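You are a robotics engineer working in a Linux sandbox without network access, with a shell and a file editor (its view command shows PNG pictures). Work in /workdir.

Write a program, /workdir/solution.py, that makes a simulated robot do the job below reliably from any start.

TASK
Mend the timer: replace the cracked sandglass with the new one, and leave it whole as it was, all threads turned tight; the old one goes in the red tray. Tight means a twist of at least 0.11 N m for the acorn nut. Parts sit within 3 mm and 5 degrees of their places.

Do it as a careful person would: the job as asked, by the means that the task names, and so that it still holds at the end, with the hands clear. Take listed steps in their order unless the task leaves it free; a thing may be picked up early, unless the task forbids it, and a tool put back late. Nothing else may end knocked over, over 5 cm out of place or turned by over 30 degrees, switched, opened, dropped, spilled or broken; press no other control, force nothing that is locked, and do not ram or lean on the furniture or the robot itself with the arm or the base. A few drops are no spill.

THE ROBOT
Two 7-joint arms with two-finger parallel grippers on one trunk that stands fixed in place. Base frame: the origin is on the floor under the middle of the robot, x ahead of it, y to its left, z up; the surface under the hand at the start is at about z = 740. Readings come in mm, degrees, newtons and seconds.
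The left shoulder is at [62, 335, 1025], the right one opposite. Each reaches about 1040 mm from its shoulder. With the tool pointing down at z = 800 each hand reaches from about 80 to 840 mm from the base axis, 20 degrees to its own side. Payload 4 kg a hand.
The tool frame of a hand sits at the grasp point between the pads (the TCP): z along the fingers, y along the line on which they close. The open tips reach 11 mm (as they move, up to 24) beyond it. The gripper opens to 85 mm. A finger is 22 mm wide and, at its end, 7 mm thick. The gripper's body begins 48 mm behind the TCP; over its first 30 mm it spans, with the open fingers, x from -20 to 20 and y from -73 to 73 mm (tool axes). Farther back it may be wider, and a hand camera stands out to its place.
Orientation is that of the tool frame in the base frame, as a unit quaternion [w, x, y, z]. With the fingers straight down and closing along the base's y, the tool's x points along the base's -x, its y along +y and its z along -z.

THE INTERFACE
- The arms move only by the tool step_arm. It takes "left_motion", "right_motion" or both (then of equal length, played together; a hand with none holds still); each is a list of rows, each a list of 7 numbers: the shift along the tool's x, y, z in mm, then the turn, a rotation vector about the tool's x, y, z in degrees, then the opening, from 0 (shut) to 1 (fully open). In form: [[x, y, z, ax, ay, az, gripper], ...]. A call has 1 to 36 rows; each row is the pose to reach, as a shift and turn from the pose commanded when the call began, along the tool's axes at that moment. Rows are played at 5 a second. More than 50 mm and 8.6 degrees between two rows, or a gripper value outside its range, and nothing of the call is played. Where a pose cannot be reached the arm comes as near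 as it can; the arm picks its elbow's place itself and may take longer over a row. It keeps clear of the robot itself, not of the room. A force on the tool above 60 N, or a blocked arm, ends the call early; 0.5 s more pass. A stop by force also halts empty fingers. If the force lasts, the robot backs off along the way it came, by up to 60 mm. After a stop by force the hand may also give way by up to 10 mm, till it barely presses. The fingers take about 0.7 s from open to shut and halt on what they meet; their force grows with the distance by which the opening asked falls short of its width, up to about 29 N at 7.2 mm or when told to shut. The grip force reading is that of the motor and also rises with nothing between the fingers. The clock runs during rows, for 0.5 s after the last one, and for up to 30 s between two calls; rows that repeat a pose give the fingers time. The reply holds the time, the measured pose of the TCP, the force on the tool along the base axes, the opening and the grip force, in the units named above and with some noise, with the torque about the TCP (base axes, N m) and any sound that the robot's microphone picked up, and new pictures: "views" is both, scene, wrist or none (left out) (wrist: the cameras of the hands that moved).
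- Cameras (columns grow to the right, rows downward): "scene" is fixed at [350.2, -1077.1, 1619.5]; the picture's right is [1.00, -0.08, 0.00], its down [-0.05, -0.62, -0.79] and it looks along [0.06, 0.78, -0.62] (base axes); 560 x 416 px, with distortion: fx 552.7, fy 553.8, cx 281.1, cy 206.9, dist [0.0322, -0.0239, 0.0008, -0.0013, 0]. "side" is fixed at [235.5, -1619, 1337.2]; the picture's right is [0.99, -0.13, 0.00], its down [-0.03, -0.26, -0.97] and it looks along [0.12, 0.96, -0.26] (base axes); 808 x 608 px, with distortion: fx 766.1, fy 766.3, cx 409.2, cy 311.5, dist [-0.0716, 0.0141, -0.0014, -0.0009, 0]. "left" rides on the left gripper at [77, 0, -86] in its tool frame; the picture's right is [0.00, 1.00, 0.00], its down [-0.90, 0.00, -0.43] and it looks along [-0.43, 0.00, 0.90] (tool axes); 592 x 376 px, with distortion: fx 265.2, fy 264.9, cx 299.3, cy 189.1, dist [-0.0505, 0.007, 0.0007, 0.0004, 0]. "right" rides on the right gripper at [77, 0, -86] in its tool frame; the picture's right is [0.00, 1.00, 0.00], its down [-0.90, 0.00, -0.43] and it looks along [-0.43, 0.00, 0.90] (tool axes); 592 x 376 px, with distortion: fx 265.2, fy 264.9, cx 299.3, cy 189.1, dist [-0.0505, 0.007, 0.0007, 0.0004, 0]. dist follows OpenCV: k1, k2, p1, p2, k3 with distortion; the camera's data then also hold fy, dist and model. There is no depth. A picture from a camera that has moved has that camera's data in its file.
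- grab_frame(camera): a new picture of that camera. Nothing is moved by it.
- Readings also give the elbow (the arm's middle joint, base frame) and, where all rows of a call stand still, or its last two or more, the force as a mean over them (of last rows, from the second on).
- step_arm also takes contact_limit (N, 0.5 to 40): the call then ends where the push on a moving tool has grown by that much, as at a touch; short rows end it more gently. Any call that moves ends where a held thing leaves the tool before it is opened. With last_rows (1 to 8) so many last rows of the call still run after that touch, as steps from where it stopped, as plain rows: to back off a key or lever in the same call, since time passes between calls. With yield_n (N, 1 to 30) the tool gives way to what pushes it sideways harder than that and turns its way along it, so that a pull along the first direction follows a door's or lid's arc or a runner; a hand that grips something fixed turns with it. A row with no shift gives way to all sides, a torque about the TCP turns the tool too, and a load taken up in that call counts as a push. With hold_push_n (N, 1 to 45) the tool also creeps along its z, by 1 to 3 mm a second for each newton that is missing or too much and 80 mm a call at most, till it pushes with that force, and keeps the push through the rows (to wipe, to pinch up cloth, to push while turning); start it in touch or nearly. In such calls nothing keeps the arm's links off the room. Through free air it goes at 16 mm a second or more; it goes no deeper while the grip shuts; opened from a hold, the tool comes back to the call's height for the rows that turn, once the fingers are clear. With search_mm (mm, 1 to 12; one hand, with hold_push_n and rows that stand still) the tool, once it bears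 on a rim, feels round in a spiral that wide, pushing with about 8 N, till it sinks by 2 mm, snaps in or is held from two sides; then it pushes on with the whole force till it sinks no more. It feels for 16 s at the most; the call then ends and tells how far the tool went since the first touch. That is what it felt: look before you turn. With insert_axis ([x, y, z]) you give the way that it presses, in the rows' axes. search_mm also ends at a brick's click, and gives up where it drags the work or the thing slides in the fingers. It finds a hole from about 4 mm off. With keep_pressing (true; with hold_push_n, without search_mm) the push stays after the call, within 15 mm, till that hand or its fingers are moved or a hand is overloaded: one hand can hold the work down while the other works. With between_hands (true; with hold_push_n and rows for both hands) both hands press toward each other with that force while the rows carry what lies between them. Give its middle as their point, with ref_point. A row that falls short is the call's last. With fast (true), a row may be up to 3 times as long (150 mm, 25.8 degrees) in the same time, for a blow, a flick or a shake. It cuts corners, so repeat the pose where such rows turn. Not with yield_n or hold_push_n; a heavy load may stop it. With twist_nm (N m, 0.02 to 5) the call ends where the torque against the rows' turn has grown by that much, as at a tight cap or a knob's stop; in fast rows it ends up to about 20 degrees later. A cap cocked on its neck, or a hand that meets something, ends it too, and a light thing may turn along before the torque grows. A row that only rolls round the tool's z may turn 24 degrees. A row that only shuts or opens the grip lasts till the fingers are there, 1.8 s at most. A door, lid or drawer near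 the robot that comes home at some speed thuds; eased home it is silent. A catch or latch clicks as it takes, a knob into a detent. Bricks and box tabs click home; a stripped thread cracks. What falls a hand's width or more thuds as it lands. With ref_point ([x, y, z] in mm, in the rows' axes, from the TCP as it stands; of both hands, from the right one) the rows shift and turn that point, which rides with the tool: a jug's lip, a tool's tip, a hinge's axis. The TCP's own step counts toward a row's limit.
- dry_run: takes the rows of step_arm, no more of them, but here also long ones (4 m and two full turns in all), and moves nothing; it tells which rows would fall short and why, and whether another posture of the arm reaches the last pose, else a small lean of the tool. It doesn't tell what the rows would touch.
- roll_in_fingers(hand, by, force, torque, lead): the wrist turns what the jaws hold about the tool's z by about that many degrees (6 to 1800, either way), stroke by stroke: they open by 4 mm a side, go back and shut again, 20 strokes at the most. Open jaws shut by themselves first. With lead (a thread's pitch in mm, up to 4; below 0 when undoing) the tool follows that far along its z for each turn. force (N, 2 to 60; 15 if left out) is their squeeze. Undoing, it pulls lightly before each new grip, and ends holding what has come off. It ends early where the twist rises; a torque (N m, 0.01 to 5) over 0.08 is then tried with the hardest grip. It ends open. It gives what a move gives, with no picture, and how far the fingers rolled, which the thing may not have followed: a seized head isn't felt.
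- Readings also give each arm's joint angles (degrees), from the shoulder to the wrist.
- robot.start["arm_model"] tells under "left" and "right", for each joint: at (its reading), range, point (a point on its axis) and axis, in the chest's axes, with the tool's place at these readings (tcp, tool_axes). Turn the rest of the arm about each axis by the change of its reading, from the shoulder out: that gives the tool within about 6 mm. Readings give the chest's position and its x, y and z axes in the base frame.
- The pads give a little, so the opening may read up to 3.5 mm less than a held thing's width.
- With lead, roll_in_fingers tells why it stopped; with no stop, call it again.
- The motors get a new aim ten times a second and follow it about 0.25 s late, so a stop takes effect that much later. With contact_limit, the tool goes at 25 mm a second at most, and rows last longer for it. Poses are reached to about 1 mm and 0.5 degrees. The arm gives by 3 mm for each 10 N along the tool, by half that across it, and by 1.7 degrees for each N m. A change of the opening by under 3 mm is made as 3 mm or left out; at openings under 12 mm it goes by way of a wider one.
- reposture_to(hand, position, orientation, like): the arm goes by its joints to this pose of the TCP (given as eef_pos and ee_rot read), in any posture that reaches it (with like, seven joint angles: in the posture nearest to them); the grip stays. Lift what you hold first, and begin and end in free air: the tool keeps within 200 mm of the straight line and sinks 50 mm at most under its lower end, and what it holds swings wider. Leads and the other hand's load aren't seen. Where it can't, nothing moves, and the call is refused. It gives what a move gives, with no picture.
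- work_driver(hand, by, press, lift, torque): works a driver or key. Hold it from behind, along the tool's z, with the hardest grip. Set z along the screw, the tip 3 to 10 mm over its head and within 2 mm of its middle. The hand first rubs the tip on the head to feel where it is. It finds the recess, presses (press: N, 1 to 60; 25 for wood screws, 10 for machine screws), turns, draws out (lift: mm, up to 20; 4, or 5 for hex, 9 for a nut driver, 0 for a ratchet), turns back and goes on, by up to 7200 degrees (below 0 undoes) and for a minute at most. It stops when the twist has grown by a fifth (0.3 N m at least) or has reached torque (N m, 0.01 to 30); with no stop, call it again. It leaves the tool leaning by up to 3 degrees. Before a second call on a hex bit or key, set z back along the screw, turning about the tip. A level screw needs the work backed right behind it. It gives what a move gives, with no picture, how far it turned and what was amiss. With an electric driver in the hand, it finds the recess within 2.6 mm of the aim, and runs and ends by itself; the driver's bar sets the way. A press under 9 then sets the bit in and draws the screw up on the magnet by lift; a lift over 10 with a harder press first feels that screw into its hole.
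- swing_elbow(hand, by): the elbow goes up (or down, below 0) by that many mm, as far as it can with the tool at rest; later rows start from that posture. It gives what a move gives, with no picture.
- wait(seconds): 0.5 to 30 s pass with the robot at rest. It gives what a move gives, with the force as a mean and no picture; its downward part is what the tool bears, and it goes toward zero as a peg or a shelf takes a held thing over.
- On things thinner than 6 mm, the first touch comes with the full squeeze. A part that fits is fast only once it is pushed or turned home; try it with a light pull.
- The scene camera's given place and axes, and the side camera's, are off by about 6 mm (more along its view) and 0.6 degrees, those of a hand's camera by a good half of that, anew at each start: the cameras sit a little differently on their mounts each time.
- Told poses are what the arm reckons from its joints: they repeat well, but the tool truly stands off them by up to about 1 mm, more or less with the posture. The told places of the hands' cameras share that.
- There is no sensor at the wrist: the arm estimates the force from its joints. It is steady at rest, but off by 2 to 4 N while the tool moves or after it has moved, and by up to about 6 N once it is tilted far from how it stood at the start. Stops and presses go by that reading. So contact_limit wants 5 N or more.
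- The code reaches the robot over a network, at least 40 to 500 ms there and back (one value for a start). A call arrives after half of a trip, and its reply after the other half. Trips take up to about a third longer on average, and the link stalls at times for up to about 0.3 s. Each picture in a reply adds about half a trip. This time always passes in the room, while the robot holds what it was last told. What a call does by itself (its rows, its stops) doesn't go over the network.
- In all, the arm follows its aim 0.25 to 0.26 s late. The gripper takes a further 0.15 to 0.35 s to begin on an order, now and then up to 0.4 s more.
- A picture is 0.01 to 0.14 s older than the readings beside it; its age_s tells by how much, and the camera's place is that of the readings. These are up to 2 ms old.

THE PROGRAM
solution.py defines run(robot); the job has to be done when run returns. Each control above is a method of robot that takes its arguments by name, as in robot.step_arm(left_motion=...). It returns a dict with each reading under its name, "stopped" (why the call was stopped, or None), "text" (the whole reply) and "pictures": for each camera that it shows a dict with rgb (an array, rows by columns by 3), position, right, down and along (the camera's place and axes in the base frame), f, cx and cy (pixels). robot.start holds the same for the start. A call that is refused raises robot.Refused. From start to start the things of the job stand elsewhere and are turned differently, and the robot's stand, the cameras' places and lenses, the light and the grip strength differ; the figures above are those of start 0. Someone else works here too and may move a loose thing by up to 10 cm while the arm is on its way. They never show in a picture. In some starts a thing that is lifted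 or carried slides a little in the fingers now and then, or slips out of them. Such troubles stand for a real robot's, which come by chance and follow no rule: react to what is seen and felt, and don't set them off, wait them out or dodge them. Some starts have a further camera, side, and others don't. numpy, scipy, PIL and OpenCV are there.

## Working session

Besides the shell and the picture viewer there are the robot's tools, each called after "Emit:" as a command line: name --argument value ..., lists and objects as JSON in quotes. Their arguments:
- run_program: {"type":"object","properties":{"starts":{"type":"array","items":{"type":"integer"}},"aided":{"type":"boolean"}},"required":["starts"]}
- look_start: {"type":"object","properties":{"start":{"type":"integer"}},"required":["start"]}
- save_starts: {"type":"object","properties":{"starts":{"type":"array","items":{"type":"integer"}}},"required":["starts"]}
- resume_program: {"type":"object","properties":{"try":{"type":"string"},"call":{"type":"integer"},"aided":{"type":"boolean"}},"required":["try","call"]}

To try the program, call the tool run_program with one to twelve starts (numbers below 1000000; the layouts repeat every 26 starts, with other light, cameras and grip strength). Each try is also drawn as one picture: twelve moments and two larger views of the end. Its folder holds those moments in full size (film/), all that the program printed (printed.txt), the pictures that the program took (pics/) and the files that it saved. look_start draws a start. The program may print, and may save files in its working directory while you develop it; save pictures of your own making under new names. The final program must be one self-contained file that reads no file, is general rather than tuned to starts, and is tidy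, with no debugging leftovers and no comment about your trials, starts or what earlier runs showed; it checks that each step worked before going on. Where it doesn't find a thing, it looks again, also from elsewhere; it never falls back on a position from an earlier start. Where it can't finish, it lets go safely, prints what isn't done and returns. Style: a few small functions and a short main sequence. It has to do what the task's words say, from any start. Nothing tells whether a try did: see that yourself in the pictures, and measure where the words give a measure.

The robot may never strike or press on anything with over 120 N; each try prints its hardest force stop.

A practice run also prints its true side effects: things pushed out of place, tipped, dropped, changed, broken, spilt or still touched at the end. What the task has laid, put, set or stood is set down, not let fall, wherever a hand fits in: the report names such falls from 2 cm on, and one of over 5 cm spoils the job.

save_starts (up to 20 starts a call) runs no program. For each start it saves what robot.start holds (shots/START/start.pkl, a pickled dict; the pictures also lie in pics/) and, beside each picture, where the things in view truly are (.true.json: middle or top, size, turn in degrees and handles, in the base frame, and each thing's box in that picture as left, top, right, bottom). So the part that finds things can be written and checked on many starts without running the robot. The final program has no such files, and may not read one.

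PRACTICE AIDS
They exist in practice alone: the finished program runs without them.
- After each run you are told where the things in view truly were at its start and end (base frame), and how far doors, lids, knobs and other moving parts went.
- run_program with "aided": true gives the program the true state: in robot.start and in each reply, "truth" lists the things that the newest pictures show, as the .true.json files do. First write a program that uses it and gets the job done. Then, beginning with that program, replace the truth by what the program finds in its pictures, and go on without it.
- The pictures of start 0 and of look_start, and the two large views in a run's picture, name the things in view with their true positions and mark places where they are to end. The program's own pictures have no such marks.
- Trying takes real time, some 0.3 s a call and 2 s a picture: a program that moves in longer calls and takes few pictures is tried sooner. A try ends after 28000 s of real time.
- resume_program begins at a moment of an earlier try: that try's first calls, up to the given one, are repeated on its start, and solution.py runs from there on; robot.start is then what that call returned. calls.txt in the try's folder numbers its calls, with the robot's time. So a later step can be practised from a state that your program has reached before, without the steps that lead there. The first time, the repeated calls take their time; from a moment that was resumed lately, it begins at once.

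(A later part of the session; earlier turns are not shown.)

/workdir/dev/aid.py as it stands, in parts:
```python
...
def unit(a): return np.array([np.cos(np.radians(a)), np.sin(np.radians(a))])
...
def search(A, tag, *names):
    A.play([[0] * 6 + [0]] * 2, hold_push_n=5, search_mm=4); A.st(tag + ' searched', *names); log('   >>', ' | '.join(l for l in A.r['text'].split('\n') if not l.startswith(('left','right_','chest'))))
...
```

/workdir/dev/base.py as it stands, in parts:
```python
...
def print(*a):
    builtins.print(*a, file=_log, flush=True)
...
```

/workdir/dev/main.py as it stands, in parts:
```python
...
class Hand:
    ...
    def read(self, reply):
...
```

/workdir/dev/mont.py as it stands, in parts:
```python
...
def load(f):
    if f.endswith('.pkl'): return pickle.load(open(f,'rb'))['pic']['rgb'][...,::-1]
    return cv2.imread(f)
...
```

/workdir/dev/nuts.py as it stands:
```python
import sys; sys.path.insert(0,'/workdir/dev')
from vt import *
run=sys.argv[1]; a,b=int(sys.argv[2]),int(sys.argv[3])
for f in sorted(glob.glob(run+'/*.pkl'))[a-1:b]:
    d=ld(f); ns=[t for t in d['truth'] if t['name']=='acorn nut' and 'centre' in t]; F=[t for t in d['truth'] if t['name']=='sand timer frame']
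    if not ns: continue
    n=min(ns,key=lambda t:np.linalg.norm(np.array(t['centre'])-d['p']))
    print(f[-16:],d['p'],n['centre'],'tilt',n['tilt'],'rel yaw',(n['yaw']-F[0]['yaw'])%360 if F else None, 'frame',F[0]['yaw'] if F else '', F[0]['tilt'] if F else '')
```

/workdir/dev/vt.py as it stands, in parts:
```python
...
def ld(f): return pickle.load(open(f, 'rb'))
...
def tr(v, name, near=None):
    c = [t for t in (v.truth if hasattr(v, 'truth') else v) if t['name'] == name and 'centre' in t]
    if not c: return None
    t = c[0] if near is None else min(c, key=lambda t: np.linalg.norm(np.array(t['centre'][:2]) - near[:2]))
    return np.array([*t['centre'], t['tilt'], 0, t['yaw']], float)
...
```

```bash
cd /workdir; cat runs/012_start73/log.txt | cut -c1-190 | tail -90
```

```text
640  #66 spot top plate [555.4 665.3 744.1  64.2] m 0.97 err [0.  0.8 0.6] tilt 0 dyaw -5.8 hand [554.2 666.  830.7] 180 0 j3 23.8
646  #67 held top plate [-0.3 -0.3 37.7] [744.3  -0.4  -0. ] m 0.97 err [ 0.5 -0.3 -0.2] tilt 0 dyaw -5.7
653  #68 held top plate [-0.4 -0.  37.6] [925.6  -0.1  -0.2] m 0.86 err [-0.5 -0.6  0.1] tilt 0 dyaw -7.4
653  #68 spot timer [619.   31.8 739.6  24.4] m 0.92 err [-1.  -0.3 -0.4] tilt 0 dyaw 0.4 hand [629.9 151.3 963.2] 192 0 j3 14.4
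656  #69 held top plate [-0.8 -0.3 37.7] [918.7   0.3   0.2] m 0.97 err [-0.   0.1  0.2] tilt 1 dyaw -7.3
656  #69 spot timer [619.   31.8 739.6  24.4] m 0.24 err [-1.  -0.3 -0.4] tilt 0 dyaw 0.4 hand [619.9  31.5 956.4] 204 0 j3 13.9
658  #70 held top plate [-0.9  0.2 38.1] [910.2  -0.5   0.2] m 0.98 err [-0.1 -0.2  0.7] tilt 0 dyaw -7.8
658  #70 spot timer [619.   31.8 739.6  24.4] m 0.24 err [-1.  -0.3 -0.4] tilt 0 dyaw 0.4 hand [618.9  32.  948.3] 204 0 j3 13.6
662    stop [620.2, 31.3, 942.9] [1.3, 1.7, 0.3] stopped in row 9 (left hand): the force on the tool changed by as much as was asked; the commanded pose now li 
662  #71 held top plate [-0.8 -0.1 37.7] [905.2  -0.2   0.1] m 0.98 err [-0.5 -0.6  0.7] tilt 0 dyaw -7.9
662  #71 spot timer [619.   31.8 739.6  24.4] m 0.19 err [-1.  -0.3 -0.4] tilt 0 dyaw 0.4 hand [620.2  31.3 942.9] 204 -0 j3 14.3
666  #72 held top plate [-0.7  0.  37.7] [927.4   0.1  -0.1] m 0.96 err [-0.7 -0.   0.9] tilt 0 dyaw -8.0
666  #72 spot timer [619.   31.9 739.6  24.4] m 0.92 err [-1.1 -0.2 -0.4] tilt 0 dyaw 0.4 hand [629.9 151.9 965.1] 192 -0 j3 13.8
669  #73 held top plate [-0.4 -0.3 37.6] [919.9   0.1  -0. ] m 0.83 err [ 0.3 -0.1  0.4] tilt 0 dyaw -7.9
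669  #73 spot timer [619.   31.9 739.6  24.4] m 0.14 err [-1.1 -0.2 -0.4] tilt 0 dyaw 0.4 hand [620.7  31.4 957.5] 204 0 j3 13.2
670  #74 held top plate [-0.6  0.  37.7] [909.7  -0.3   0.3] m 0.97 err [-0.   0.2  0.2] tilt 0 dyaw -7.4
670  #74 spot timer [619.   31.9 739.6  24.4] m 0.16 err [-1.1 -0.2 -0.4] tilt 0 dyaw 0.4 hand [620.6  31.2 947.4] 204 0 j3 13.0
674    stop [620.4, 31.4, 942.8] [2.0, 1.6, -0.4] stopped in row 9 (left hand): the force on the tool changed by as much as was asked; the commanded pose now li 
674  #75 held top plate [-0.3 -0.2 37.8] [905.   -0.3   0.1] m 0.98 err [ 0.1 -0.5  0.5] tilt 0 dyaw -7.5
674  #75 spot timer [619.   31.9 739.6  24.4] m 0.00 err [-1.1 -0.2 -0.4] tilt 0 dyaw 0.4 hand [620.4  31.4 942.8] 204 -0 j3 13.0
678  #76 held top plate [-0.8 -0.5 38.4] [927.6   0.2  -0.3] m 0.98 err [ 0.  -0.5  0.1] tilt 0 dyaw -7.6
678  #76 spot timer [619.2  32.1 739.6  24.4] m 0.90 err [-0.9 -0.  -0.4] tilt 0 dyaw 0.4 hand [630.7 150.8 966. ] 192 -0 j3 12.3
681  #77 held top plate [-0.5 -0.4 37.5] [920.7  -0.2  -0. ] m 0.97 err [0.1 0.1 0.2] tilt 0 dyaw -7.5
681  #77 spot timer [619.2  32.1 739.6  24.4] m 0.32 err [-0.9 -0.  -0.4] tilt 0 dyaw 0.4 hand [618.5  31.7 958.2] 204 -0 j3 12.0
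682  #78 held top plate [-0.9 -0.2 37.3] [909.2   0.1   0.3] m 0.98 err [-0.7  0.2  0.7] tilt 0 dyaw -7.6
682  #78 spot timer [619.1  32.1 739.6  24.4] m 0.35 err [-1.  -0.  -0.4] tilt 0 dyaw 0.4 hand [618.3  31.9 946.5] 204 0 j3 11.8
686    stop [619.0, 31.4, 942.7] [0.7, 1.1, -0.1] stopped in row 8 (left hand): the force on the tool changed by as much as was asked; the commanded pose now li 
686  #79 held top plate [-0.7 -0.  37.8] [904.9  -0.2   0.1] m 0.98 err [-0.6 -0.6  0.4] tilt 0 dyaw -7.6
686  #79 spot timer [619.1  32.1 739.6  24.4] m 0.15 err [-1.  -0.  -0.4] tilt 0 dyaw 0.4 hand [619.   31.4 942.7] 204 -0 j3 11.8
690  #80 held top plate [-0.6 -0.3 37.8] [928.2   0.2  -0.3] m 0.98 err [-0.4 -0.   0.7] tilt 0 dyaw -8.2
690  #80 spot timer [619.2  31.8 739.6  24.3] m 0.91 err [-0.8 -0.3 -0.4] tilt 0 dyaw 0.3 hand [630.  151.5 966. ] 192 -0 j3 11.3
693  #81 held top plate [-1.  -0.1 37.5] [920.   -0.1  -0.1] m 0.86 err [-0.5  0.4  0.5] tilt 0 dyaw -7.7
693  #81 spot timer [619.2  31.8 739.6  24.3] m 0.07 err [-0.8 -0.3 -0.4] tilt 0 dyaw 0.3 hand [620.4  30.2 957.5] 204 -0 j3 10.8
694  #82 held top plate [-0.9  0.1 37.6] [909.8  -0.1  -0. ] m 0.86 err [ 0.2 -0.5  0.3] tilt 0 dyaw -7.6
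694  #82 spot timer [619.2  31.8 739.6  24.3] m 0.23 err [-0.8 -0.3 -0.4] tilt 0 dyaw 0.3 hand [620.   30.4 947.4] 204 -0 j3 10.7
698    stop [619.1, 31.0, 942.9] [1.1, 1.0, -0.6] stopped in row 9 (left hand): the force on the tool changed by as much as was asked; the commanded pose now li 
698  #83 held top plate [-0.4 -0.  37.8] [905.1  -0.2   0.2] m 0.98 err [-0.4  0.1  0.6] tilt 0 dyaw -7.7
698  #83 spot timer [619.2  31.8 739.6  24.3] m 0.14 err [-0.8 -0.3 -0.4] tilt 0 dyaw 0.3 hand [619.1  31.  942.9] 204 0 j3 10.5
702  #84 held top plate [-0.6  0.1 37.6] [927.9   0.1  -0. ] m 0.97 err [-0.3 -0.8  0.4] tilt 0 dyaw -7.7
702  #84 spot timer [619.   31.8 739.6  24.4] m 0.92 err [-1.  -0.3 -0.4] tilt 0 dyaw 0.4 hand [630.4 151.3 965.5] 192 0 j3 10.0
705  #85 held top plate [-0.4 -0.1 37.6] [919.7  -0.1   0. ] m 0.87 err [-0.5  0.   0.2] tilt 0 dyaw -7.3
705  #85 spot timer [619.   31.8 739.6  24.4] m 0.32 err [-1.  -0.3 -0.4] tilt 0 dyaw 0.4 hand [618.9  32.9 957.3] 204 0 j3 9.8
706  #86 held top plate [-0.6 -0.2 37.6] [909.9  -0.2   0.1] m 0.98 err [-0.1  0.1  0.4] tilt 0 dyaw -7.3
706  #86 spot timer [619.   31.8 739.6  24.4] m 0.21 err [-1.  -0.3 -0.4] tilt 0 dyaw 0.4 hand [619.5  32.8 947.5] 204 0 j3 9.7
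710    stop [619.5, 32.9, 942.8] [1.4, 0.5, 0.5] stopped in row 9 (left hand): the force on the tool changed by as much as was asked; the commanded pose now li 
710  #87 held top plate [-0.4 -0.  37.7] [905.1  -0.2   0.1] m 0.98 err [0.1 0.1 0.6] tilt 0 dyaw -7.8
710  #87 spot timer [619.   31.8 739.6  24.4] m 0.28 err [-1.  -0.3 -0.4] tilt 0 dyaw 0.4 hand [619.5  32.9 942.8] 204 0 j3 9.5
710 !! replace_plate: the top plate does not go into its place
722  #88 held top plate [-0.7 -0.4 37.8] [783.7   0.    0.2] m 0.98 err [ 0.  -0.2  0.2] tilt 0 dyaw -7.4
728    stop [621.5, 504.1, 781.9] [2.8, 1.5, 0.5] stopped in row 14 (left hand): the force on the tool changed by as much as was asked; the commanded pose now l 
742  #89 spot top plate [620.3 503.8 743.4  52.9] m 0.86 err [-0.6 -0.1 -0.1] tilt 0 dyaw -0.1 hand [619.9 505.4 963.6] 178 0 j3 11.2
744  #90 spot top plate [620.7 503.6 743.8  52.8] m 0.98 err [-0.2 -0.3  0.3] tilt 0 dyaw -0.2 hand [620.2 503.5 831.2] 186 -0 j3 11.6
750  #91 held top plate [ 0.2  0.1 38.4] [744.3  -0.1   0.1] m 0.99 err [ 0.2  0.1 -0.2] tilt 0 dyaw 0.2
756  #92 held top plate [ 0.  -0.5 37.9] [927.3  -0.1  -0.2] m 0.98 err [ 0.1 -0.6  0.8] tilt 0 dyaw 0.6
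756  #92 spot timer [618.9  32.  739.6  24.4] m 0.90 err [-1.2 -0.1 -0.4] tilt 0 dyaw 0.4 hand [629.1 150.  965.2] 192 -0 j3 5.7
760  #93 held top plate [ 0.2 -0.4 38.2] [919.5  -0.1  -0.2] m 0.94 err [ 0.  0. -0.] tilt 0 dyaw 0.3
760  #93 spot timer [618.9  32.  739.6  24.4] m 0.07 err [-1.2 -0.1 -0.4] tilt 0 dyaw 0.4 hand [618.9  31.6 957.7] 202 0 j3 5.6
761  #94 held top plate [ 0.2 -0.4 38.4] [909.3   0.3   0.2] m 0.97 err [ 0.   0.3 -0.2] tilt 1 dyaw 0.4
761  #94 spot timer [618.9  32.  739.6  24.4] m 0.37 err [-1.2 -0.1 -0.4] tilt 0 dyaw 0.4 hand [618.   30.8 947.7] 202 1 j3 5.5
768    stop [618.6, 31.5, 926.5] [0.5, 0.9, 0.9] stopped in row 25 (left hand): the force on the tool changed by as much as was asked; the commanded pose now l 
768  #95 held top plate [ 0.2  0.2 38.5] [888.   -0.    0.2] m 0.95 err [-0.2 -0.7  0.5] tilt 0 dyaw -0.2
768  #95 spot timer [618.9  32.  739.6  24.4] m 0.08 err [-1.2 -0.1 -0.4] tilt 0 dyaw 0.4 hand [618.6  31.5 926.5] 202 0 j3 5.4
772 == screw_on 2006
774  #96 spot acorn nut [ 390.8  -35.2  751.9 -167.5] m 0.85 err [-1.2  0.8  1.4] tilt 0 hand [391.3 -34.2 965.3] 180 0 j3 -6.5
776  search acorn nut 1 True [ 455.7  -83.6  750.4    0.     0.  -167.5] m 0.94 err [-1.3  0.4 -0.1] tilt 0
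776  #97 spot acorn nut [ 455.7  -83.6  750.4 -167.5] m 0.94 err [-1.3  0.4 -0.1] tilt 0 hand [391.1 -35.  816.7] 180 0 j3 -5.7
776 !! screw_on: the acorn nut has moved
786  search acorn nut 1 True [ 467.4  -91.6  750.5    0.     0.  -167.5] m 0.83 err [-0.6  0.4 -0. ] tilt 0
786  #98 spot acorn nut [ 467.4  -91.6  750.5 -167.5] m 0.83 err [-0.6  0.4 -0. ] tilt 0 hand [456.  -83.7 964.2] 180 0 j3 -8.5
788  #99 spot acorn nut [ 467.1  -91.2  750.5 -167.5] m 0.74 err [-0.9  0.8 -0. ] tilt 0 hand [468.1 -91.  965.7] 180 0 j3 -8.5
790  #100 spot acorn nut [ 467.1  -91.7  750.4 -167.5] m 0.93 err [-0.9  0.3 -0.1] tilt 0 hand [466.8 -91.4 814.5] 180 0 j3 -7.6
795  #101 held acorn nut [-0.6  0.  15.4] [750.4   0.    0. ] m 0.93 err [-0.9  0.1 -0.1] tilt 0
797    stop [467.5, -92.7, 847.3] [1.4, 0.7, -1.6] stopped in row 5 (left hand): the held thing left the tool; the commanded pose is now the measured one 
797 !! screw_on: the acorn nut slipped out of the fingers
807  search acorn nut 1 True [ 477.1  -77.2  750.5    0.     0.  -167.6] m 0.81 err [-0.9  0.8 -0. ] tilt 0
807  #102 spot acorn nut [ 477.1  -77.2  750.5 -167.6] m 0.81 err [-0.9  0.8 -0. ] tilt 0 hand [467.2 -92.7 964.7] 180 -0 j3 -9.4
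808  #103 spot acorn nut [ 477.6  -77.   750.5 -167.6] m 0.85 err [-0.4  1.  -0. ] tilt 0 hand [477.2 -76.2 965.3] 180 -0 j3 -9.1
810  #104 spot acorn nut [ 477.4  -77.9  750.4 -167.6] m 0.93 err [-0.6  0.1 -0.1] tilt 0 hand [476.8 -77.5 815.1] 180 0 j3 -8.1
816  #105 held acorn nut [-0.1 -0.2 14.7] [750.4   0.    0. ] m 0.93 err [-0.8  0.1 -0.1] tilt 0
819    SOUND ['heard: thud']
819    stop [477.4, -78.1, 912.5] [0.9, 0.9, -1.1] stopped in row 8 (left hand): the held thing left the tool; the commanded pose is now the measured one 
819 !! screw_on: the acorn nut slipped out of the fingers
828  search acorn nut 1 True [ 420.7 -114.   750.5    0.     0.  -167.6] m 0.19 err [-6.3 -3.  -0. ] tilt 90
828  #106 spot acorn nut [ 420.7 -114.   750.5 -167.6] m 0.19 err [-6.3 -3.  -0. ] tilt 90 hand [477.9 -78.1 963.8] 180 -0 j3 -7.8
829  #107 spot acorn nut [ 422.9 -111.9  750.5 -167.6] m 0.52 err [-4.1 -0.9 -0. ] tilt 90 hand [ 420.1 -113.2  966.4] 180 -0 j3 -9.7
832  #108 spot acorn nut [ 421.4 -111.1  750.5 -167.6] m 0.51 err [-5.6 -0.1 -0. ] tilt 90 hand [ 422.8 -111.7  814.9] 180 0 j3 -8.6
837  #109 held acorn nut [ 3.3  2.7 14.8] [750.5   0.    0. ] m 0.40 err [-2.9 -0.7 -0. ] tilt 90
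839    stop [421.9, -110.5, 841.3] [0.2, 1.3, -1.0] stopped in row 4 (left hand): the held thing left the tool; the commanded pose is now the measured one 
839 !! screw_on: the acorn nut slipped out of the fingers
846 !! Not done: screw on, return timer
```

```bash
cd /workdir; grep -l "left the tool" runs/*/log.txt runs/*/printed.txt runs/*/calls.txt 2>/dev/null; echo; for r in runs/011_* runs/012_*; do python3 - $r <<'E'
import sys,re
r=sys.argv[1]; last=None; out=[]
for l in open(r+'/log.txt'):
    m=re.match(r'(\d+)\s+#(\d+) held (\w+ \w+|timer) \[\s*(\S+)\s+(\S+)\s+(\S+?)\s*\]',l)
    if '==' in l or ' spot acorn' in l or ' spot top' in l or 'spot new' in l and False: last=None
    if m:
        o=[float(m.group(k)) for k in (4,5,6)]
        if last and last[0]==m.group(3) and max(abs(a-b) for a,b in zip(o,last[1]))>1.8: out.append(f"{m.group(1)}:{m.group(3)[:5]} {[round(a-b,1) for a,b in zip(o,last[1])]}")
        last=(m.group(3),o)
print(r[5:],'; '.join(out))
E
done
```

```text
runs/006_start15/log.txt
runs/009_start16/log.txt
runs/009_start21/log.txt
runs/009_start3/log.txt
runs/009_start9/log.txt
runs/012_start24/log.txt
runs/012_start73/log.txt

011_start26 
011_start30 85:new s [0.6, -0.7, -2.3]
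011_start31 170:new s [0.2, -0.4, 2.4]; 178:new s [-0.1, -0.2, 6.0]
011_start32 60:new s [-1.8, 0.6, -0.4]; 80:new s [-7.3, 1.4, 2.6]
011_start33 
011_start35 
011_start39 
011_start41 
011_start42 
011_start44 
011_start47 
011_start50 
012_start24 51:timer [-2.2, -0.2, -0.3]; 572:old s [-1.2, 0.1, 4.1]; 1172:timer [2.6, -0.2, -0.2]
012_start52 460:old s [-0.7, 0.3, 4.1]
012_start55 817:acorn [0.0, 0.0, 2.1]
012_start56 539:old s [-0.6, -0.4, 3.8]
012_start57 66:new s [0.1, -0.7, 2.5]; 570:old s [-0.5, 0.2, 3.8]; 629:new s [77.5, 0.1, 89.4]
012_start58 
012_start61 459:old s [-1.2, 0.5, 3.2]; 556:acorn [0.0, 0.0, 2.4]
012_start63 
012_start65 532:old s [-0.9, 0.7, 2.8]; 559:new s [-1.1, 4.4, 0.5]
012_start68 57:new s [-0.4, 0.1, -3.6]; 552:old s [1.6, 0.2, -3.5]; 564:old s [-0.3, -0.1, 4.0]; 575:old s [1.6, -0.1, -3.9]; 598:old s [-3.7, -0.9, -2.0]; 606:old s [-0.8, 0.0, 4.2]
012_start73 557:top p [-1.6, 0.3, 2.0]; 586:old s [-1.1, -0.1, 3.5]
012_start76 526:old s [-0.8, -0.3, 3.8]
```

```bash
cd /workdir; grep -h "!!" runs/012_*/log.txt runs/011_*/log.txt | cut -c1-150 | sort -k3 | uniq | head -70; grep -n -B8 -A6 "left the tool" runs/012_start24/log.txt | cut -c1-170
```

```text
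58 !! Not done: find parts, calibrate camera, stand new glass, draw timer near, unscrew, unscrew, unscrew, remove plate, discard old glass, insert new
60 !! Not done: find parts, calibrate camera, stand new glass, draw timer near, unscrew, unscrew, unscrew, remove plate, discard old glass, insert new
70 !! Not done: find parts, calibrate camera, stand new glass, draw timer near, unscrew, unscrew, unscrew, remove plate, discard old glass, insert new
846 !! Not done: screw on, return timer
1064 !! The timer is mended.
1093 !! The timer is mended.
1096 !! The timer is mended.
1121 !! The timer is mended.
1134 !! The timer is mended.
1156 !! The timer is mended.
1183 !! The timer is mended.
1229 !! The timer is mended.
1373 !! The timer is mended.
996 !! The timer is mended.
998 !! The timer is mended.
13 !! calibrate_camera: the timer is nowhere to be seen
564 !! discard_old_glass: the hand does not get to the tray
13 !! find_parts: the timer is nowhere to be seen
15 !! find_parts: the timer is nowhere to be seen
27 !! find_parts: the timer is nowhere to be seen
29 !! find_parts: the timer is nowhere to be seen
32 !! find_parts: the timer is nowhere to be seen
40 !! find_parts: the timer is nowhere to be seen
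43 !! find_parts: the timer is nowhere to be seen
48 !! find_parts: the timer is nowhere to be seen
54 !! find_parts: the timer is nowhere to be seen
57 !! find_parts: the timer is nowhere to be seen
65 !! find_parts: the timer is nowhere to be seen
70 !! letting go: it found no way there; nothing moved
80 !! letting go: there is no room for the new sandglass
710 !! replace_plate: the top plate does not go into its place
656 !! replace_plate: the top plate has moved
776 !! screw_on: the acorn nut has moved
797 !! screw_on: the acorn nut slipped out of the fingers
819 !! screw_on: the acorn nut slipped out of the fingers
839 !! screw_on: the acorn nut slipped out of the fingers
1281 !! screw_on: the nut has not come tight
874 !! screw_on: the nut has not come tight
909 !! screw_on: the nut has not come tight
996 !! screw_on: the nut has not come tight
826 !! screw_on: the nut is not down on the plate
66 !! stand_new_glass: something is under the new sandglass
172 !! stand_new_glass: the arm does not get there
68 !! stand_new_glass: the arm does not get there
88 !! stand_new_glass: the hand does not get to the new sandglass
133 !! stand_new_glass: the new sandglass has moved
92 !! stand_new_glass: the new sandglass has moved
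515 !! unscrew: the acorn nut slipped out of the fingers
53-406  #38 spot timer [658.9 120.1 739.7   5.1] m 0.85 err [-0.1 -0.3 -0.3] tilt 0 dyaw 0.1 hand [703.2 100.3 925.1] 36 0 j3 -34.2
54-422  #39 spot timer [658.9 120.  739.8   5.1] m 0.83 err [-0.2 -0.4 -0.2] tilt 0 dyaw 0.1 hand [704.6 100.6 926.8] 36 -0 j3 -31.1
55-440  #40 spot timer [659.1 120.1 739.8   5.1] m 0.85 err [ 0.  -0.4 -0.2] tilt 0 dyaw 0.1 hand [704.1 100.3 926.7] 36 0 j3 -39.2
56-456  #41 spot timer [658.7 119.8 740.    5.2] m 0.85 err [-0.4 -0.6 -0. ] tilt 0 dyaw 0.2 hand [704.6 100.4 927.6] 36 0 j3 -38.7
57-474  #42 spot timer [658.7 119.2 739.7   4.7] m 0.83 err [-0.4 -0.3 -0.3] tilt 0 dyaw -0.3 hand [704.   99.6 928.5] 36 0 j3 -29.6
58-492  #43 spot timer [658.8 118.6 740.    4. ] m 0.82 err [-0.2 -0.8  0. ] tilt 0 dyaw -0.0 hand [703.7  99.3 928.5] 36 -0 j3 -38.6
59-513    zfit -3.16 m 0.95
60-513  #44 held acorn nut [-0.   0.1 18.2] [787.1   0.3  -0.4] m 0.95 err [0.1 0.6 0.6] tilt 0
61:515    stop [432.3, 82.9, 786.0] [0.8, 0.8, 0.1] stopped in row 4 (left hand): the held thing left the tool; the commanded pose is now the measured one 
62-515 !! unscrew: the acorn nut slipped out of the fingers
63-522 == remove_plate 1465
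64-525  #45 spot timer [658.6 118.7 739.8   4. ] m 0.76 err [-0.4 -0.8 -0.2] tilt 0 dyaw 0.0 hand [658.4 120.8 964.7] 173 0 j3 -1.1
65-531  #46 held top plate [ 0.5 -0.  38.4] [887.9  -0.3   0.1] m 0.97 err [-0.2 -0.1  0.4] tilt 0 dyaw -0.6
66-542  #47 held top plate [ 0.9 -0.5 38. ] [783.8  -0.3   0.1] m 0.98 err [-0.7  0.7  0.3] tilt 0 dyaw -0.5
67-547    stop [612.1, 559.3, 782.7] [0.3, -0.6, -1.0] stopped in row 14 (left hand): the force on the tool changed by as much as was asked; the commanded pose now l 
```

```bash
cd /workdir; for r in 006_start15 009_start16 009_start21 009_start3 009_start9; do echo == $r; grep -B3 -A2 "left the tool" runs/$r/log.txt | cut -c1-170 | head -24; done; python3 dev/nuts.py runs/012_start24 44 46 | head; ls runs/012_start24 | grep -v pkl
```

```text
== 006_start15
back p [465.3 127.2 929.7] yaw -70 F [ 1.6  3.  -1. ] Tz -0.03 o 31.8 nut [488.0, 165.0, 751.0] -64.0 0 fr [491.0, 88.0] -84.0 0 None 152.5 400
in4 p [465.6 127.7 928.9] yaw 26 F [1.  1.2 0.8] Tz -0.07 o 0.0 nut [488.0, 166.0, 751.0] -62.0 0 fr [491.0, 90.0] -85.0 0 None 157.4 419
back p [465.1 127.4 928.1] yaw -70 F [ 0.3  1.1 -1.8] Tz -0.11 o 31.8 nut [488.0, 166.0, 751.0] -62.0 0 fr [491.0, 90.0] -85.0 0 None 162.0 430
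in5 p [465.8 127.4 930. ] yaw -118 F [ 1.2  0.9 -2.3] Tz -0.1 o 0.0 nut [488.0, 167.0, 751.0] -60.0 0 fr [491.0, 91.0] -86.0 0 stopped in row 4 (left hand): the held thin
   >> clock: 164.4 | left joints allow a turn about the tool's z of: [320.0, -140.0] | stopped in row 4 (left hand): the held thing left the tool; the commanded pose is n
tw0.1 p [465.8 127.6 930.1] yaw -118 F [ 0.5  1.7 -1.2] Tz 0.0 o 0.0 nut [489.0, 168.0, 751.0] -60.0 0 fr [492.0, 91.0] -86.0 0 None 170.1 461
tw0.15 p [465.9 127.9 930.2] yaw -117 F [ 1.   0.3 -1.2] Tz -0.02 o 0.0 nut [489.0, 168.0, 751.0] -60.0 0 fr [492.0, 91.0] -86.0 0 None 175.8 478
== 009_start16
 b [519.7 -67.3 926.6] y283 l0 o32.7 F [-0.8  1.2  0.8]  acorn n [519, -78, 912] -152 0 sand ti [538, -31, 823] -83 0 j [  59   50   44   60  -33   80 -124]  996.8 2228
 s [515.4 -73.6 931.5] y-5 l0 o20.5 F [-8.  -5.1  7.9]  acorn n [526, -75, 917] -81 4 sand ti [541, -31, 827] -85 4 j [ 24  51 -42  57  32  80 126]  1002.9 2258
 b [520.3 -75.4 936.9] y283 l0 o35.6 F [ 0.6 -7.2 12.5]  acorn n [525, -51, 929] 27 11 sand ti [541, -19, 834] -72 11 j [  61   51   50   59  -37   82 -122]  1009.6 2301
 s [516.1 -71.8 926.1] y-5 l0 o0.0 F [-2.8 -1.   1.2]  acorn n [537, -50, 934] 12 14 sand ti [544, -22, 836] -85 14 j [ 46  46  11  58  -9  75 -65] stopped in row 7 (left
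 b [517.3 -71.7 928.9] y283 l0 o32.3 F [ 0.7 -0.8  0.7]  acorn n [477, -18, 935] 12 22 sand ti [514, -6, 841] -88 22 j [  68   74  105   60  -84  110 -175]  1016.2 2360
run in [517.3 -71.7 928.9] y283 l0 o32.3 F [ 0.7 -0.8  0.7]  acorn n [477, -18, 935] 12 22 sand ti [514, -6, 841] -88 22 j [  68   74  105   60  -84  110 -175]  1016.2 23
== 009_start21
 b [562.2  12.2 928.4] y4 l0 o33.1 F [-0.4  1.   1.4]  acorn n [558, 8, 914] 171 0 sand ti [591, 45, 823] -102 0 j [ 22  46 -21  61  16  74 134]  383.8 842
 s [561.1   6.1 934.1] y292 l0 o20.3 F [-1.1 -5.9  7.8]  acorn n [559, 12, 919] 97 3 sand ti [592, 46, 826] -99 3 j [  52   48   45   62  -33   80 -124]  391.6 865
 b [562.   11.8 929.4] y4 l0 o33.1 F [0.  0.7 2. ]  acorn n [554, 5, 914] -4 0 sand ti [588, 42, 823] -103 0 j [ 22  46 -21  61  15  75 134]  399.9 881
 s [562.6  12.4 930.2] y292 l0 o0.0 F [0.8 0.5 1. ]  acorn n [566, -11, 914] 73 0 sand ti [592, 32, 823] -91 0 j [37 44 10 61 -7 74 10] stopped in row 16 (left hand): the
undone [562.6  12.4 930.2] y292 l0 o0.0 F [0.8 0.5 1. ]  acorn n [566, -11, 914] 73 0 sand ti [592, 32, 823] -91 0 j [37 44 10 61 -7 74 10] stopped in row 16 (left hand):
== 009_start3
 b [495.5  40.4 926.3] y2 l0 o32.9 F [-1.   3.3  0.8]  acorn n [485, 42, 912] 163 0 sand ti [535, 48, 823] -144 0 j [ 24  35 -16  80  10  65 136]  351.1 743
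 s [492.5  33.1 933.7] y290 l0 o20.4 F [-5.4 -7.5 12.3]  acorn n [488, 43, 919] 93 5 sand ti [536, 47, 828] -135 5 j [  63   42   55   81  -36   74 -115]  358.6 759
 b [497.6  44.1 932.6] y2 l0 o35.2 F [-2.2  6.6  8.4]  acorn n [490, 13, 924] 90 15 sand ti [543, 24, 837] -163 15 j [ 23  35 -16  80  10  65 135]  367.7 781
 s [495.9  40.6 927.3] y290 l0 o0.0 F [-1.2  0.9  0.7]  acorn n [475, 15, 912] 117 0 sand ti [523, 30, 823] -134 0 j [40 34 11 81 -7 65 37] stopped in row 13 (left hand):
 b [496.3  42.8 927.9] y2 l0 o32.9 F [-0.6  5.1  3.2]  acorn n [470, 15, 913] -174 0 sand ti [520, 22, 823] -142 0 j [   3   82 -116   79   86  117  175]  378.2 805
 s [495.   40.5 927.6] y290 l0 o0.0 F [0.5 0.4 0.2]  acorn n [470, 15, 913] -174 0 sand ti [520, 22, 823] -142 0 j [  5  45 -54  79  36  72 -88]  386.4 816
== 009_start9
 b [401.3 -38.5 927.3] y-11 l0 o33.1 F [ 2.9 -1.6 -1.5]  acorn n [391, -36, 912] 39 0 sand ti [440, -41, 823] -156 0 j [ 35  33 -19  85  11  63 134]  329.9 724
 s [396.5 -43.8 932.7] y277 l0 o20.3 F [-4.2 -6.   9.3]  acorn n [396, -33, 920] -35 5 sand ti [444, -40, 828] -149 5 j [  78   39   53   86  -33   71 -116]  337.5 740
 b [403.2 -36.1 930.5] y-11 l0 o35.1 F [3.2 1.5 4.6]  acorn n [396, -66, 929] -52 17 sand ti [446, -62, 839] -177 17 j [ 34  33 -20  84  12  63 133]  345.8 762
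 s [400.9 -38.9 928. ] y277 l0 o0.0 F [ 1.4 -3.4  0.5]  acorn n [375, -65, 913] -16 0 sand ti [425, -58, 823] -142 0 j [56 32 14 85 -8 62 14] stopped in row 16 (left hand
 b [400.  -39.4 928. ] y-11 l0 o32.8 F [ 2.  -1.9  0.7]  acorn n [375, -65, 913] 34 0 sand ti [424, -75, 823] -161 0 j [  16   82 -116   84   84  117  175]  357.3 784
 s [400.3 -38.7 928.7] y277 l0 o0.0 F [ 1.6 -2.6  0.5]  acorn n [375, -65, 913] 34 0 sand ti [424, -75, 823] -161 0 j [ 18  41 -50  84  33  69 -83]  364.7 793
/044_unscrew.pkl [432.2  84.7 805.3] [432.0, 84.0, 787.0] tilt 0 rel yaw 339.0 frame -116.0 0
remove_plate.pkl [658.4 120.8 964.7] [434.0, 82.0, 751.0] tilt 0 rel yaw 343.0 frame -116.0 0
remove_plate.pkl [658.5 119.9 926.3] [434.0, 82.0, 751.0] tilt 0 rel yaw 343.0 frame -116.0 0
calls.txt
film.png
log.txt
printed.txt
solution.py
```

```bash
cd /workdir; python3 - <<'E'
import glob,pickle,numpy as np
np.set_printoptions(precision=1,suppress=True)
for r in sorted(glob.glob('runs/012_*')):
    o=[]
    for f in sorted(glob.glob(r+'/*.pkl')):
        d=pickle.load(open(f,'rb'))
        if d['load'] and d['load'][0]=='acorn nut': o.append(f"{f.split('/')[-1][:3]}:{d['opening']:.1f}")
    print(r[5:],' '.join(o))
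E
tail -32 runs/012_start73/calls.txt | cut -c1-200
```

```text
012_start24 022:20.3 033:20.8 044:20.3 070:20.3 071:20.3 072:20.3 073:20.3 074:20.3 085:20.8 086:20.8 087:20.8 088:20.8 089:20.8 100:20.8 101:20.8 102:20.8 103:20.8 104:20.3
012_start52 019:20.3 030:20.7 041:20.3 067:20.3 068:20.3 069:20.3 070:20.3 071:20.3 072:20.3 073:20.3 074:20.3 075:20.3 076:20.3 077:20.3 078:20.3 079:20.3 080:20.3 081:20.3 082:20.3 083:20.3 084:20.3 095:20.7 096:20.7 097:20.7 098:20.7 099:20.7 110:20.3 111:20.3 112:20.3 113:20.3 114:20.3
012_start55 019:20.8 030:20.5 041:20.5 067:20.8 068:20.8 069:20.8 070:20.8 071:20.8 082:20.5 083:20.5 084:20.5 085:20.5 086:20.5 087:20.5 088:20.5 089:20.5 090:20.5 101:20.5 102:20.5 103:20.5 104:20.5 105:20.5
012_start56 023:20.9 034:20.4 045:20.4 071:20.4 072:20.4 073:20.4 074:20.4 075:20.4 086:20.4 087:20.4 088:20.4 089:20.4 090:20.4 101:20.4 102:20.4 103:20.4 104:20.4 105:20.4 106:20.4 107:20.4 108:20.4 109:20.4 110:20.4 111:20.4 112:20.4 113:20.4
012_start57 030:20.7 041:20.3 052:20.3 083:20.7 084:20.7 085:20.7 086:20.7 087:20.7 088:20.7 089:20.7 090:20.7 091:20.7 105:20.3 106:20.3 107:20.3 108:20.3 109:20.3 120:20.3 121:20.3 122:20.3 123:20.3 124:20.3
012_start58 023:20.8 034:20.8 045:20.8 072:20.8 073:20.8 074:20.8 075:20.8 076:20.8 087:20.8 088:20.8 089:20.8 090:20.8 091:20.5 102:20.8 103:20.8 104:20.8 105:20.8 106:20.5
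012_start61 019:20.4 030:20.4 041:20.7 067:20.4 068:20.4 069:20.4 070:20.4 071:20.4 072:20.4 073:20.4 074:20.4 075:20.4 086:20.4 087:20.4 088:20.4 089:20.4 090:20.4 105:20.7 106:20.4 107:20.4 108:20.4 109:20.4
012_start63 019:20.9 030:20.9 041:20.9 067:20.9 068:20.9 069:20.9 070:20.9 071:20.3 082:20.9 083:20.9 084:20.9 085:20.9 086:20.9 103:20.9 104:20.9 105:20.9 106:20.9 107:20.3
012_start65 022:20.5 033:20.5 044:20.9 070:20.5 071:20.5 072:20.5 073:20.5 074:20.5 085:20.5 086:20.5 087:20.5 088:20.5 089:20.5 100:20.9 101:20.9 102:20.9 103:20.9 104:20.9
012_start68 026:20.9 037:20.4 048:20.9 087:20.9 088:20.9 089:20.9 090:20.9 091:20.4 102:20.4 103:20.4 104:20.4 105:20.4 106:20.4 117:20.9 118:20.9 119:20.9 120:20.9 121:20.9
012_start73 026:20.7 037:20.5 048:20.5 101:20.7 105:20.7 109:22.1
012_start76 022:20.4 033:20.7 044:20.7 070:20.4 071:20.4 072:20.4 073:20.4 074:20.4 085:20.7 086:20.7 087:20.7 088:20.7 089:20.4 100:20.7 101:20.7 102:20.7 103:20.7 104:20.7
417 802.1 s step_arm
418 804.3 s reposture_to
419 806.8 s step_arm
420 807.0 s grab_frame
421 808.2 s step_arm
422 808.5 s grab_frame
423 810.5 s step_arm
424 810.7 s grab_frame
425 812.0 s step_arm
426 814.5 s step_arm
427 816.2 s step_arm
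428 816.4 s grab_frame
429 818.6 s step_arm
430 820.1 s step_arm
431 821.6 s step_arm
432 823.2 s step_arm
433 825.3 s reposture_to
434 827.7 s step_arm
435 827.9 s grab_frame
436 829.4 s step_arm
437 829.6 s grab_frame
438 831.6 s step_arm
439 831.9 s grab_frame
440 833.1 s step_arm
441 835.7 s step_arm
442 837.0 s step_arm
443 837.2 s grab_frame
444 838.7 s step_arm
445 840.0 s step_arm
446 842.3 s step_arm
447 843.8 s step_arm
448 845.8 s reposture_to
```

```bash
cd /workdir; python3 - <<'E'
import sys; sys.path.insert(0,'dev')
from vt import *
import re
for r in sorted(glob.glob('runs/012_*')):
    L=open(r+'/log.txt').read().split('\n'); step=''
    for i,l in enumerate(L):
        if '==' in l: step=l.split()[2]
        if step=='screw_on' and 'stop' in l and 'force on the tool changed' in l and 'held acorn' in ''.join(L[i+1:i+3]):
            h=[x for x in L[i+1:i+3] if 'held' in x][0]; n=int(re.search(r'#(\d+)',h).group(1))
            d=ld(glob.glob(f'{r}/{n:03d}_*')[0]); p=d['load'][1]
            t=tr(d['truth'],'acorn nut',p); F=tr(d['truth'],'sand timer frame')
            posts=[F[:2]+50*V.unit(F[5]+90+120*k) for k in range(3)]
            e=min((t[:2]-q for q in posts),key=np.linalg.norm)
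            print(r[-2:],n,'tcp %.1f'%d['p'][2],'est %.1f'%(p[2]+.5),'true',t[2],'tilt',t[3],F[3],'off',e,l.split('stopped')[0].split(']')[1], h.split('nut')[1].split(']')[0])
E
```

```text
24 74 tcp 929.9 est 914.6 true 915.0 tilt 0.0 0.0 off [-0.51  0.12]  [1.2, 1.1, -2.8  [ 0.  -0.1 15.8
24 89 tcp 929.7 est 915.2 true 915.0 tilt 0.0 0.0 off [0.45 0.39]  [-1.2, 0.2, -1.2  [-0.5  0.1 15. 
24 104 tcp 929.9 est 915.0 true 915.0 tilt 0.0 0.0 off [-0.3  0. ]  [1.4, -1.8, 0.1  [ 0.1 -0.  15.4
52 71 tcp 933.0 est 918.4 true 917.0 tilt 0.0 0.0 off [-0.78 -2.06]  [0.9, -0.8, -1.4  [ 0.7  0.2 15.1
52 75 tcp 931.1 est 916.5 true 915.0 tilt 0.0 0.0 off [-0.78 -0.06]  [0.7, 0.6, -1.6  [ 0.7  0.2 15.1
52 80 tcp 933.3 est 917.9 true 916.0 tilt 8.0 0.0 off [-0.94 -4.3 ]  [3.8, 1.1, -1.4  [ 0.7  0.2 15.9
52 84 tcp 931.9 est 914.9 true 915.0 tilt 0.0 0.0 off [ 0.9  -0.51]  [1.0, 2.4, 0.6  [ 0.7  0.2 17.5
52 99 tcp 929.5 est 915.0 true 915.0 tilt 0.0 0.0 off [0.91 0.4 ]  [0.9, -0.3, -0.8  [-0.4 -0.1 15. 
55 71 tcp 929.8 est 915.3 true 915.0 tilt 0.0 0.0 off [-0.73  0.64]  [0.5, 1.2, 2.7  [ 0.5  0.  15. 
55 86 tcp 930.3 est 917.2 true 917.0 tilt 0.0 0.0 off [0.63 0.09]  [2.4, 0.4, -1.0  [-0.2 -0.2 13.6
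55 90 tcp 929.9 est 915.8 true 915.0 tilt 0.0 0.0 off [-0.37  0.09]  [-0.6, -0.8, 0.8  [-0.2 -0.2 14.6
55 105 tcp 931.4 est 915.9 true 915.0 tilt 0.0 0.0 off [-0.39  0.45]  [2.0, 1.2, 1.2  [ 0.2 -0.1 16. 
56 90 tcp 929.8 est 915.4 true 915.0 tilt 0.0 0.0 off [-0.2  -0.26]  [-0.1, -0.5, 1.5  [-0.3  0.1 14.9
56 105 tcp 930.6 est 916.9 true 917.0 tilt 1.0 0.0 off [0.62 1.82]  [-0.2, -0.9, 1.8  [-0.4 -0.1 14.2
56 109 tcp 930.6 est 917.3 true 917.0 tilt 0.0 0.0 off [-0.38  2.82]  [-0.4, 0.2, 1.5  [-0.4 -0.1 13.8
57 87 tcp 930.8 est 916.7 true 917.0 tilt 0.0 0.0 off [1.3  0.45]  [2.7, 2.6, 2.7  [ 0.4 -0.4 14.6
57 91 tcp 930.8 est 916.0 true 917.0 tilt 1.0 0.0 off [0.3  2.45]  [2.4, 1.5, -0.6  [ 0.4 -0.4 15.3
57 109 tcp 929.9 est 914.4 true 915.0 tilt 0.0 0.0 off [-0.12  0.51]  [2.5, 1.5, 0.6  [-0.6 -0.4 16. 
57 124 tcp 932.1 est 916.6 true 916.0 tilt 1.0 0.0 off [0.08 0.94]  [0.7, -0.4, -0.6  [ 0.5 -0.6 16. 
58 76 tcp 928.4 est 914.7 true 915.0 tilt 0.0 0.0 off [-0.14 -0.47]  [-0.5, 0.7, 0.9  [-0.   0.1 14.2
58 91 tcp 929.9 est 915.0 true 915.0 tilt 0.0 0.0 off [ 0.68 -0.76]  [-0.4, 0.2, 0.8  [-0.3  0.1 15.4
58 106 tcp 929.7 est 914.6 true 915.0 tilt 0.0 0.0 off [-0.68  0.08]  [1.2, 0.7, 0.1  [-1.   0.3 15.6
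61 71 tcp 931.8 est 916.9 true 917.0 tilt 1.0 0.0 off [2.32 0.04]  [1.2, -1.8, 1.8  [-0.4 -0.5 15.4
61 75 tcp 934.2 est 916.3 true 917.0 tilt 1.0 0.0 off [1.32 2.04]  [0.6, -1.3, 1.5  [-0.4 -0.5 18.4
61 90 tcp 927.5 est 914.5 true 915.0 tilt 0.0 0.0 off [-0.49  0.04]  [-0.9, -0.3, 0.8  [ 0.1 -0.4 13.5
61 109 tcp 931.5 est 916.6 true 917.0 tilt 0.0 0.0 off [1.08 0.68]  [-0.1, 0.1, 2.4  [ 0.1 -0.6 15.4
63 86 tcp 928.9 est 914.2 true 915.0 tilt 0.0 0.0 off [0. 0.]  [0.6, 0.5, 0.8  [-1.   0.1 15.2
63 107 tcp 929.8 est 914.7 true 915.0 tilt 0.0 0.0 off [0.46 0.03]  [0.7, 0.4, 0.8  [ 0.1 -0.2 15.6
65 74 tcp 930.4 est 915.7 true 915.0 tilt 0.0 0.0 off [0.25 0.28]  [-1.6, -0.6, 2.8  [-0.3 -0.4 15.2
65 89 tcp 929.2 est 915.9 true 915.0 tilt 0.0 0.0 off [ 0.86 -0.53]  [-1.0, 0.5, -0.1  [ 0.7 -0.  13.8
68 91 tcp 930.6 est 914.5 true 915.0 tilt 0.0 0.0 off [0.14 0.7 ]  [-2.3, -0.6, 1.6  [ 0.7 -0.1 16.6
76 104 tcp 929.5 est 915.4 true 917.0 tilt 0.0 0.0 off [-0.68  2.92]  [0.2, -1.1, 0.1  [-1.   0.2 14.6
```

```bash
cd /workdir; grep -h "tray" runs/012_*/log.txt | cut -c1-170 | head -60; python3 - <<'E'
import pickle,glob,numpy as np
np.set_printoptions(precision=3,suppress=True)
for r in sorted(glob.glob('runs/012_*')):
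    d=pickle.load(open(sorted(glob.glob(r+'/*.pkl'))[0],'rb')); print(r[-2:],np.array(d['pic']['dist']),d['pic']['f'],d['pic']['rgb'].shape)
E
```

```text
34  search tray 3 True [ 575.  -108.9  740.5    0.     0.    59.8] m 0.91 err [1.  0.1 0.5] tilt 0
572  #51 spot tray [ 574.2 -107.9  740.9   59.5] m 0.94 err [0.2 1.1 0.9] tilt 0 hand [ 574.8 -108.6 1035.7] 180 -25 j3 -7.1
28  search tray 3 True [ 477.7 -305.6  724.6    0.     0.    90.4] m 0.93 err [  4.7  -9.6 -15.4] tilt 0
460  #48 spot tray [ 473.  -298.3  729.    89.9] m 0.76 err [  0.   -2.3 -11. ] tilt 0 hand [ 478.8 -306.2 1035.8] 180 -25 j3 37.3
36  search tray 3 True [ 449.7 -201.6  737.1    0.     0.   -80.5] m 0.97 err [ 1.7 -1.6 -2.9] tilt 0
539  #48 spot tray [ 448.8 -200.3  738.8  -80.7] m 0.95 err [ 0.8 -0.3 -1.2] tilt 0 hand [ 450.1 -201.3 1036.4] 180 -25 j3 39.1
33  search tray 3 True [ 438.1 -209.8  737.8    0.     0.  -106.7] m 0.90 err [ 1.1  0.2 -2.2] tilt 0
539  #52 spot tray [ 436.8 -209.9  739.1 -106.8] m 0.96 err [-0.2  0.1 -0.9] tilt 0 hand [ 436.9 -209.9 1035.4] 180 -25 j3 14.2
31  search tray 3 True [ 469.3 -237.8  737.5    0.     0.    89.9] m 0.97 err [ 0.3 -0.8 -2.5] tilt 0
570  #59 spot tray [ 469.1 -236.5  739.8   89.5] m 0.95 err [ 0.1  0.5 -0.2] tilt 0 hand [ 471.  -237.3 1036.5] 180 -25 j3 39.6
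29  search tray 3 True [ 548.3 -256.7  717.2    0.     0.   -79.5] m 0.82 err [ 15.3  -6.7 -22.8] tilt 0
530  #52 spot tray [ 535.6 -254.2  714.5  -79.6] m 0.89 err [  2.6  -4.2 -25.5] tilt 0 hand [ 548.6 -257.1 1037.3] 180 -25 j3 26.7
531  #53 spot tray [ 536.1 -254.4  715.1  -79.6] m 0.91 err [  3.1  -4.4 -24.9] tilt 0 hand [ 535.8 -253.7 1037.3] 180 -25 j3 26.2
27  search tray 3 True [ 542.1 -283.4  731.7    0.     0.   -87.6] m 0.94 err [ 4.1 -3.4 -8.3] tilt 0
459  #48 spot tray [ 538.3 -282.5  733.   -87.8] m 0.83 err [ 0.3 -2.5 -7. ] tilt 0 hand [ 543.7 -283.6 1036.9] 180 -25 j3 30.9
37  search tray 3 True [463.7 -77.9 739.2   0.    0.  -58.5] m 0.17 err [ 10.7 -16.9  -0.8] tilt 0
492  #48 spot tray [463.5 -76.5 740.4 -59.1] m 0.53 err [ 10.5 -15.5   0.4] tilt 0 hand [ 463.8  -78.3 1036.6] 180 -25 j3 50.6
59  search tray 3 True [ 523.2 -106.8  741.7    0.     0.   -84.5] m 0.93 err [1.2 0.2 1.7] tilt 0
530  #51 spot tray [ 522.8 -107.3  741.9  -84.6] m 0.95 err [ 0.8 -0.3  1.9] tilt 0 hand [ 522.9 -106.9 1035.4] 180 -25 j3 20.1
30  search tray 3 True [ 549.6 -238.7  691.7    0.     0.    51.2] m 0.63 err [ 38.6  -1.7 -48.3] tilt 0
545  search tray 1 True [ 542.6 -261.2  740.6    0.     0.    51. ] m 0.11 err [ 31.6 -24.2   0.6] tilt 0
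545  #55 spot tray [ 542.6 -261.2  740.6   51. ] m 0.11 err [ 31.6 -24.2   0.6] tilt 0 hand [ 549.8 -238.4 1041.4] 180 -25 j3 9.3
547  search tray 1 False
558  search tray 3 True [ 523.7 -247.2  740.5    0.     0.    51. ] m 0.63 
558  #59 spot tray [ 523.7 -247.2  740.5   51. ] m 0.63  hand [ 384.6  406.  1129.9] 32 -0 j3 14.2
563  #60 spot tray [ 517.8 -241.4  739.6   51. ] m 0.72 err [ 6.8 -4.4 -0.4] tilt 0 hand [ 503.4 -155.6 1050.2] 164 -1 j3 7.0
564  #61 spot tray [ 517.8 -241.4  739.6   51. ] m 0.70 err [ 6.8 -4.4 -0.4] tilt 0 hand [ 503.6 -155.6 1049.8] 164 -1 j3 7.0
564 !! discard_old_glass: the hand does not get to the tray
606  #66 spot tray [ 510.5 -235.5  740.    51.3] m 0.89 err [-0.5  1.5 -0. ] tilt 0 hand [ 515.7 -241.5 1035.6] 180 -25 j3 -9.8
31  search tray 3 True [ 496.5 -215.2  732.7    0.     0.   -71.7] m 0.93 err [ 3.5 -3.2 -7.3] tilt 0
586  #55 spot tray [ 492.4 -212.2  738.5  -72.2] m 0.95 err [-0.6 -0.2 -1.5] tilt 0 hand [ 497.5 -216.1 1038.7] 180 -25 j3 -0.3
30  search tray 3 True [ 576.5 -108.9  739.1    0.     0.    59.8] m 0.89 err [ 2.5  0.1 -0.9] tilt 0
526  #51 spot tray [ 573.9 -109.   739.7   59.9] m 0.95 err [-0.1  0.  -0.3] tilt 0 hand [ 575.  -109.9 1036.4] 180 -25 j3 -0.6
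24 [-0.051  0.007  0.001  0.     0.   ] 265.2 (376, 592, 3)
52 [-0.051  0.007  0.001  0.     0.   ] 265.2 (376, 592, 3)
55 [-0.051  0.007  0.001  0.     0.   ] 265.2 (376, 592, 3)
56 [-0.051  0.007  0.001  0.     0.   ] 265.2 (376, 592, 3)
57 [-0.051  0.007  0.001  0.     0.   ] 265.2 (376, 592, 3)
58 [-0.051  0.007  0.001  0.     0.   ] 265.2 (376, 592, 3)
61 [-0.051  0.007  0.001  0.     0.   ] 265.2 (376, 592, 3)
63 [-0.051  0.007  0.001  0.     0.   ] 265.2 (376, 592, 3)
65 [-0.051  0.007  0.001  0.     0.   ] 265.2 (376, 592, 3)
68 [-0.051  0.007  0.001  0.     0.   ] 265.2 (376, 592, 3)
73 [-0.051  0.007  0.001  0.     0.   ] 265.2 (376, 592, 3)
76 [-0.051  0.007  0.001  0.     0.   ] 265.2 (376, 592, 3)
```

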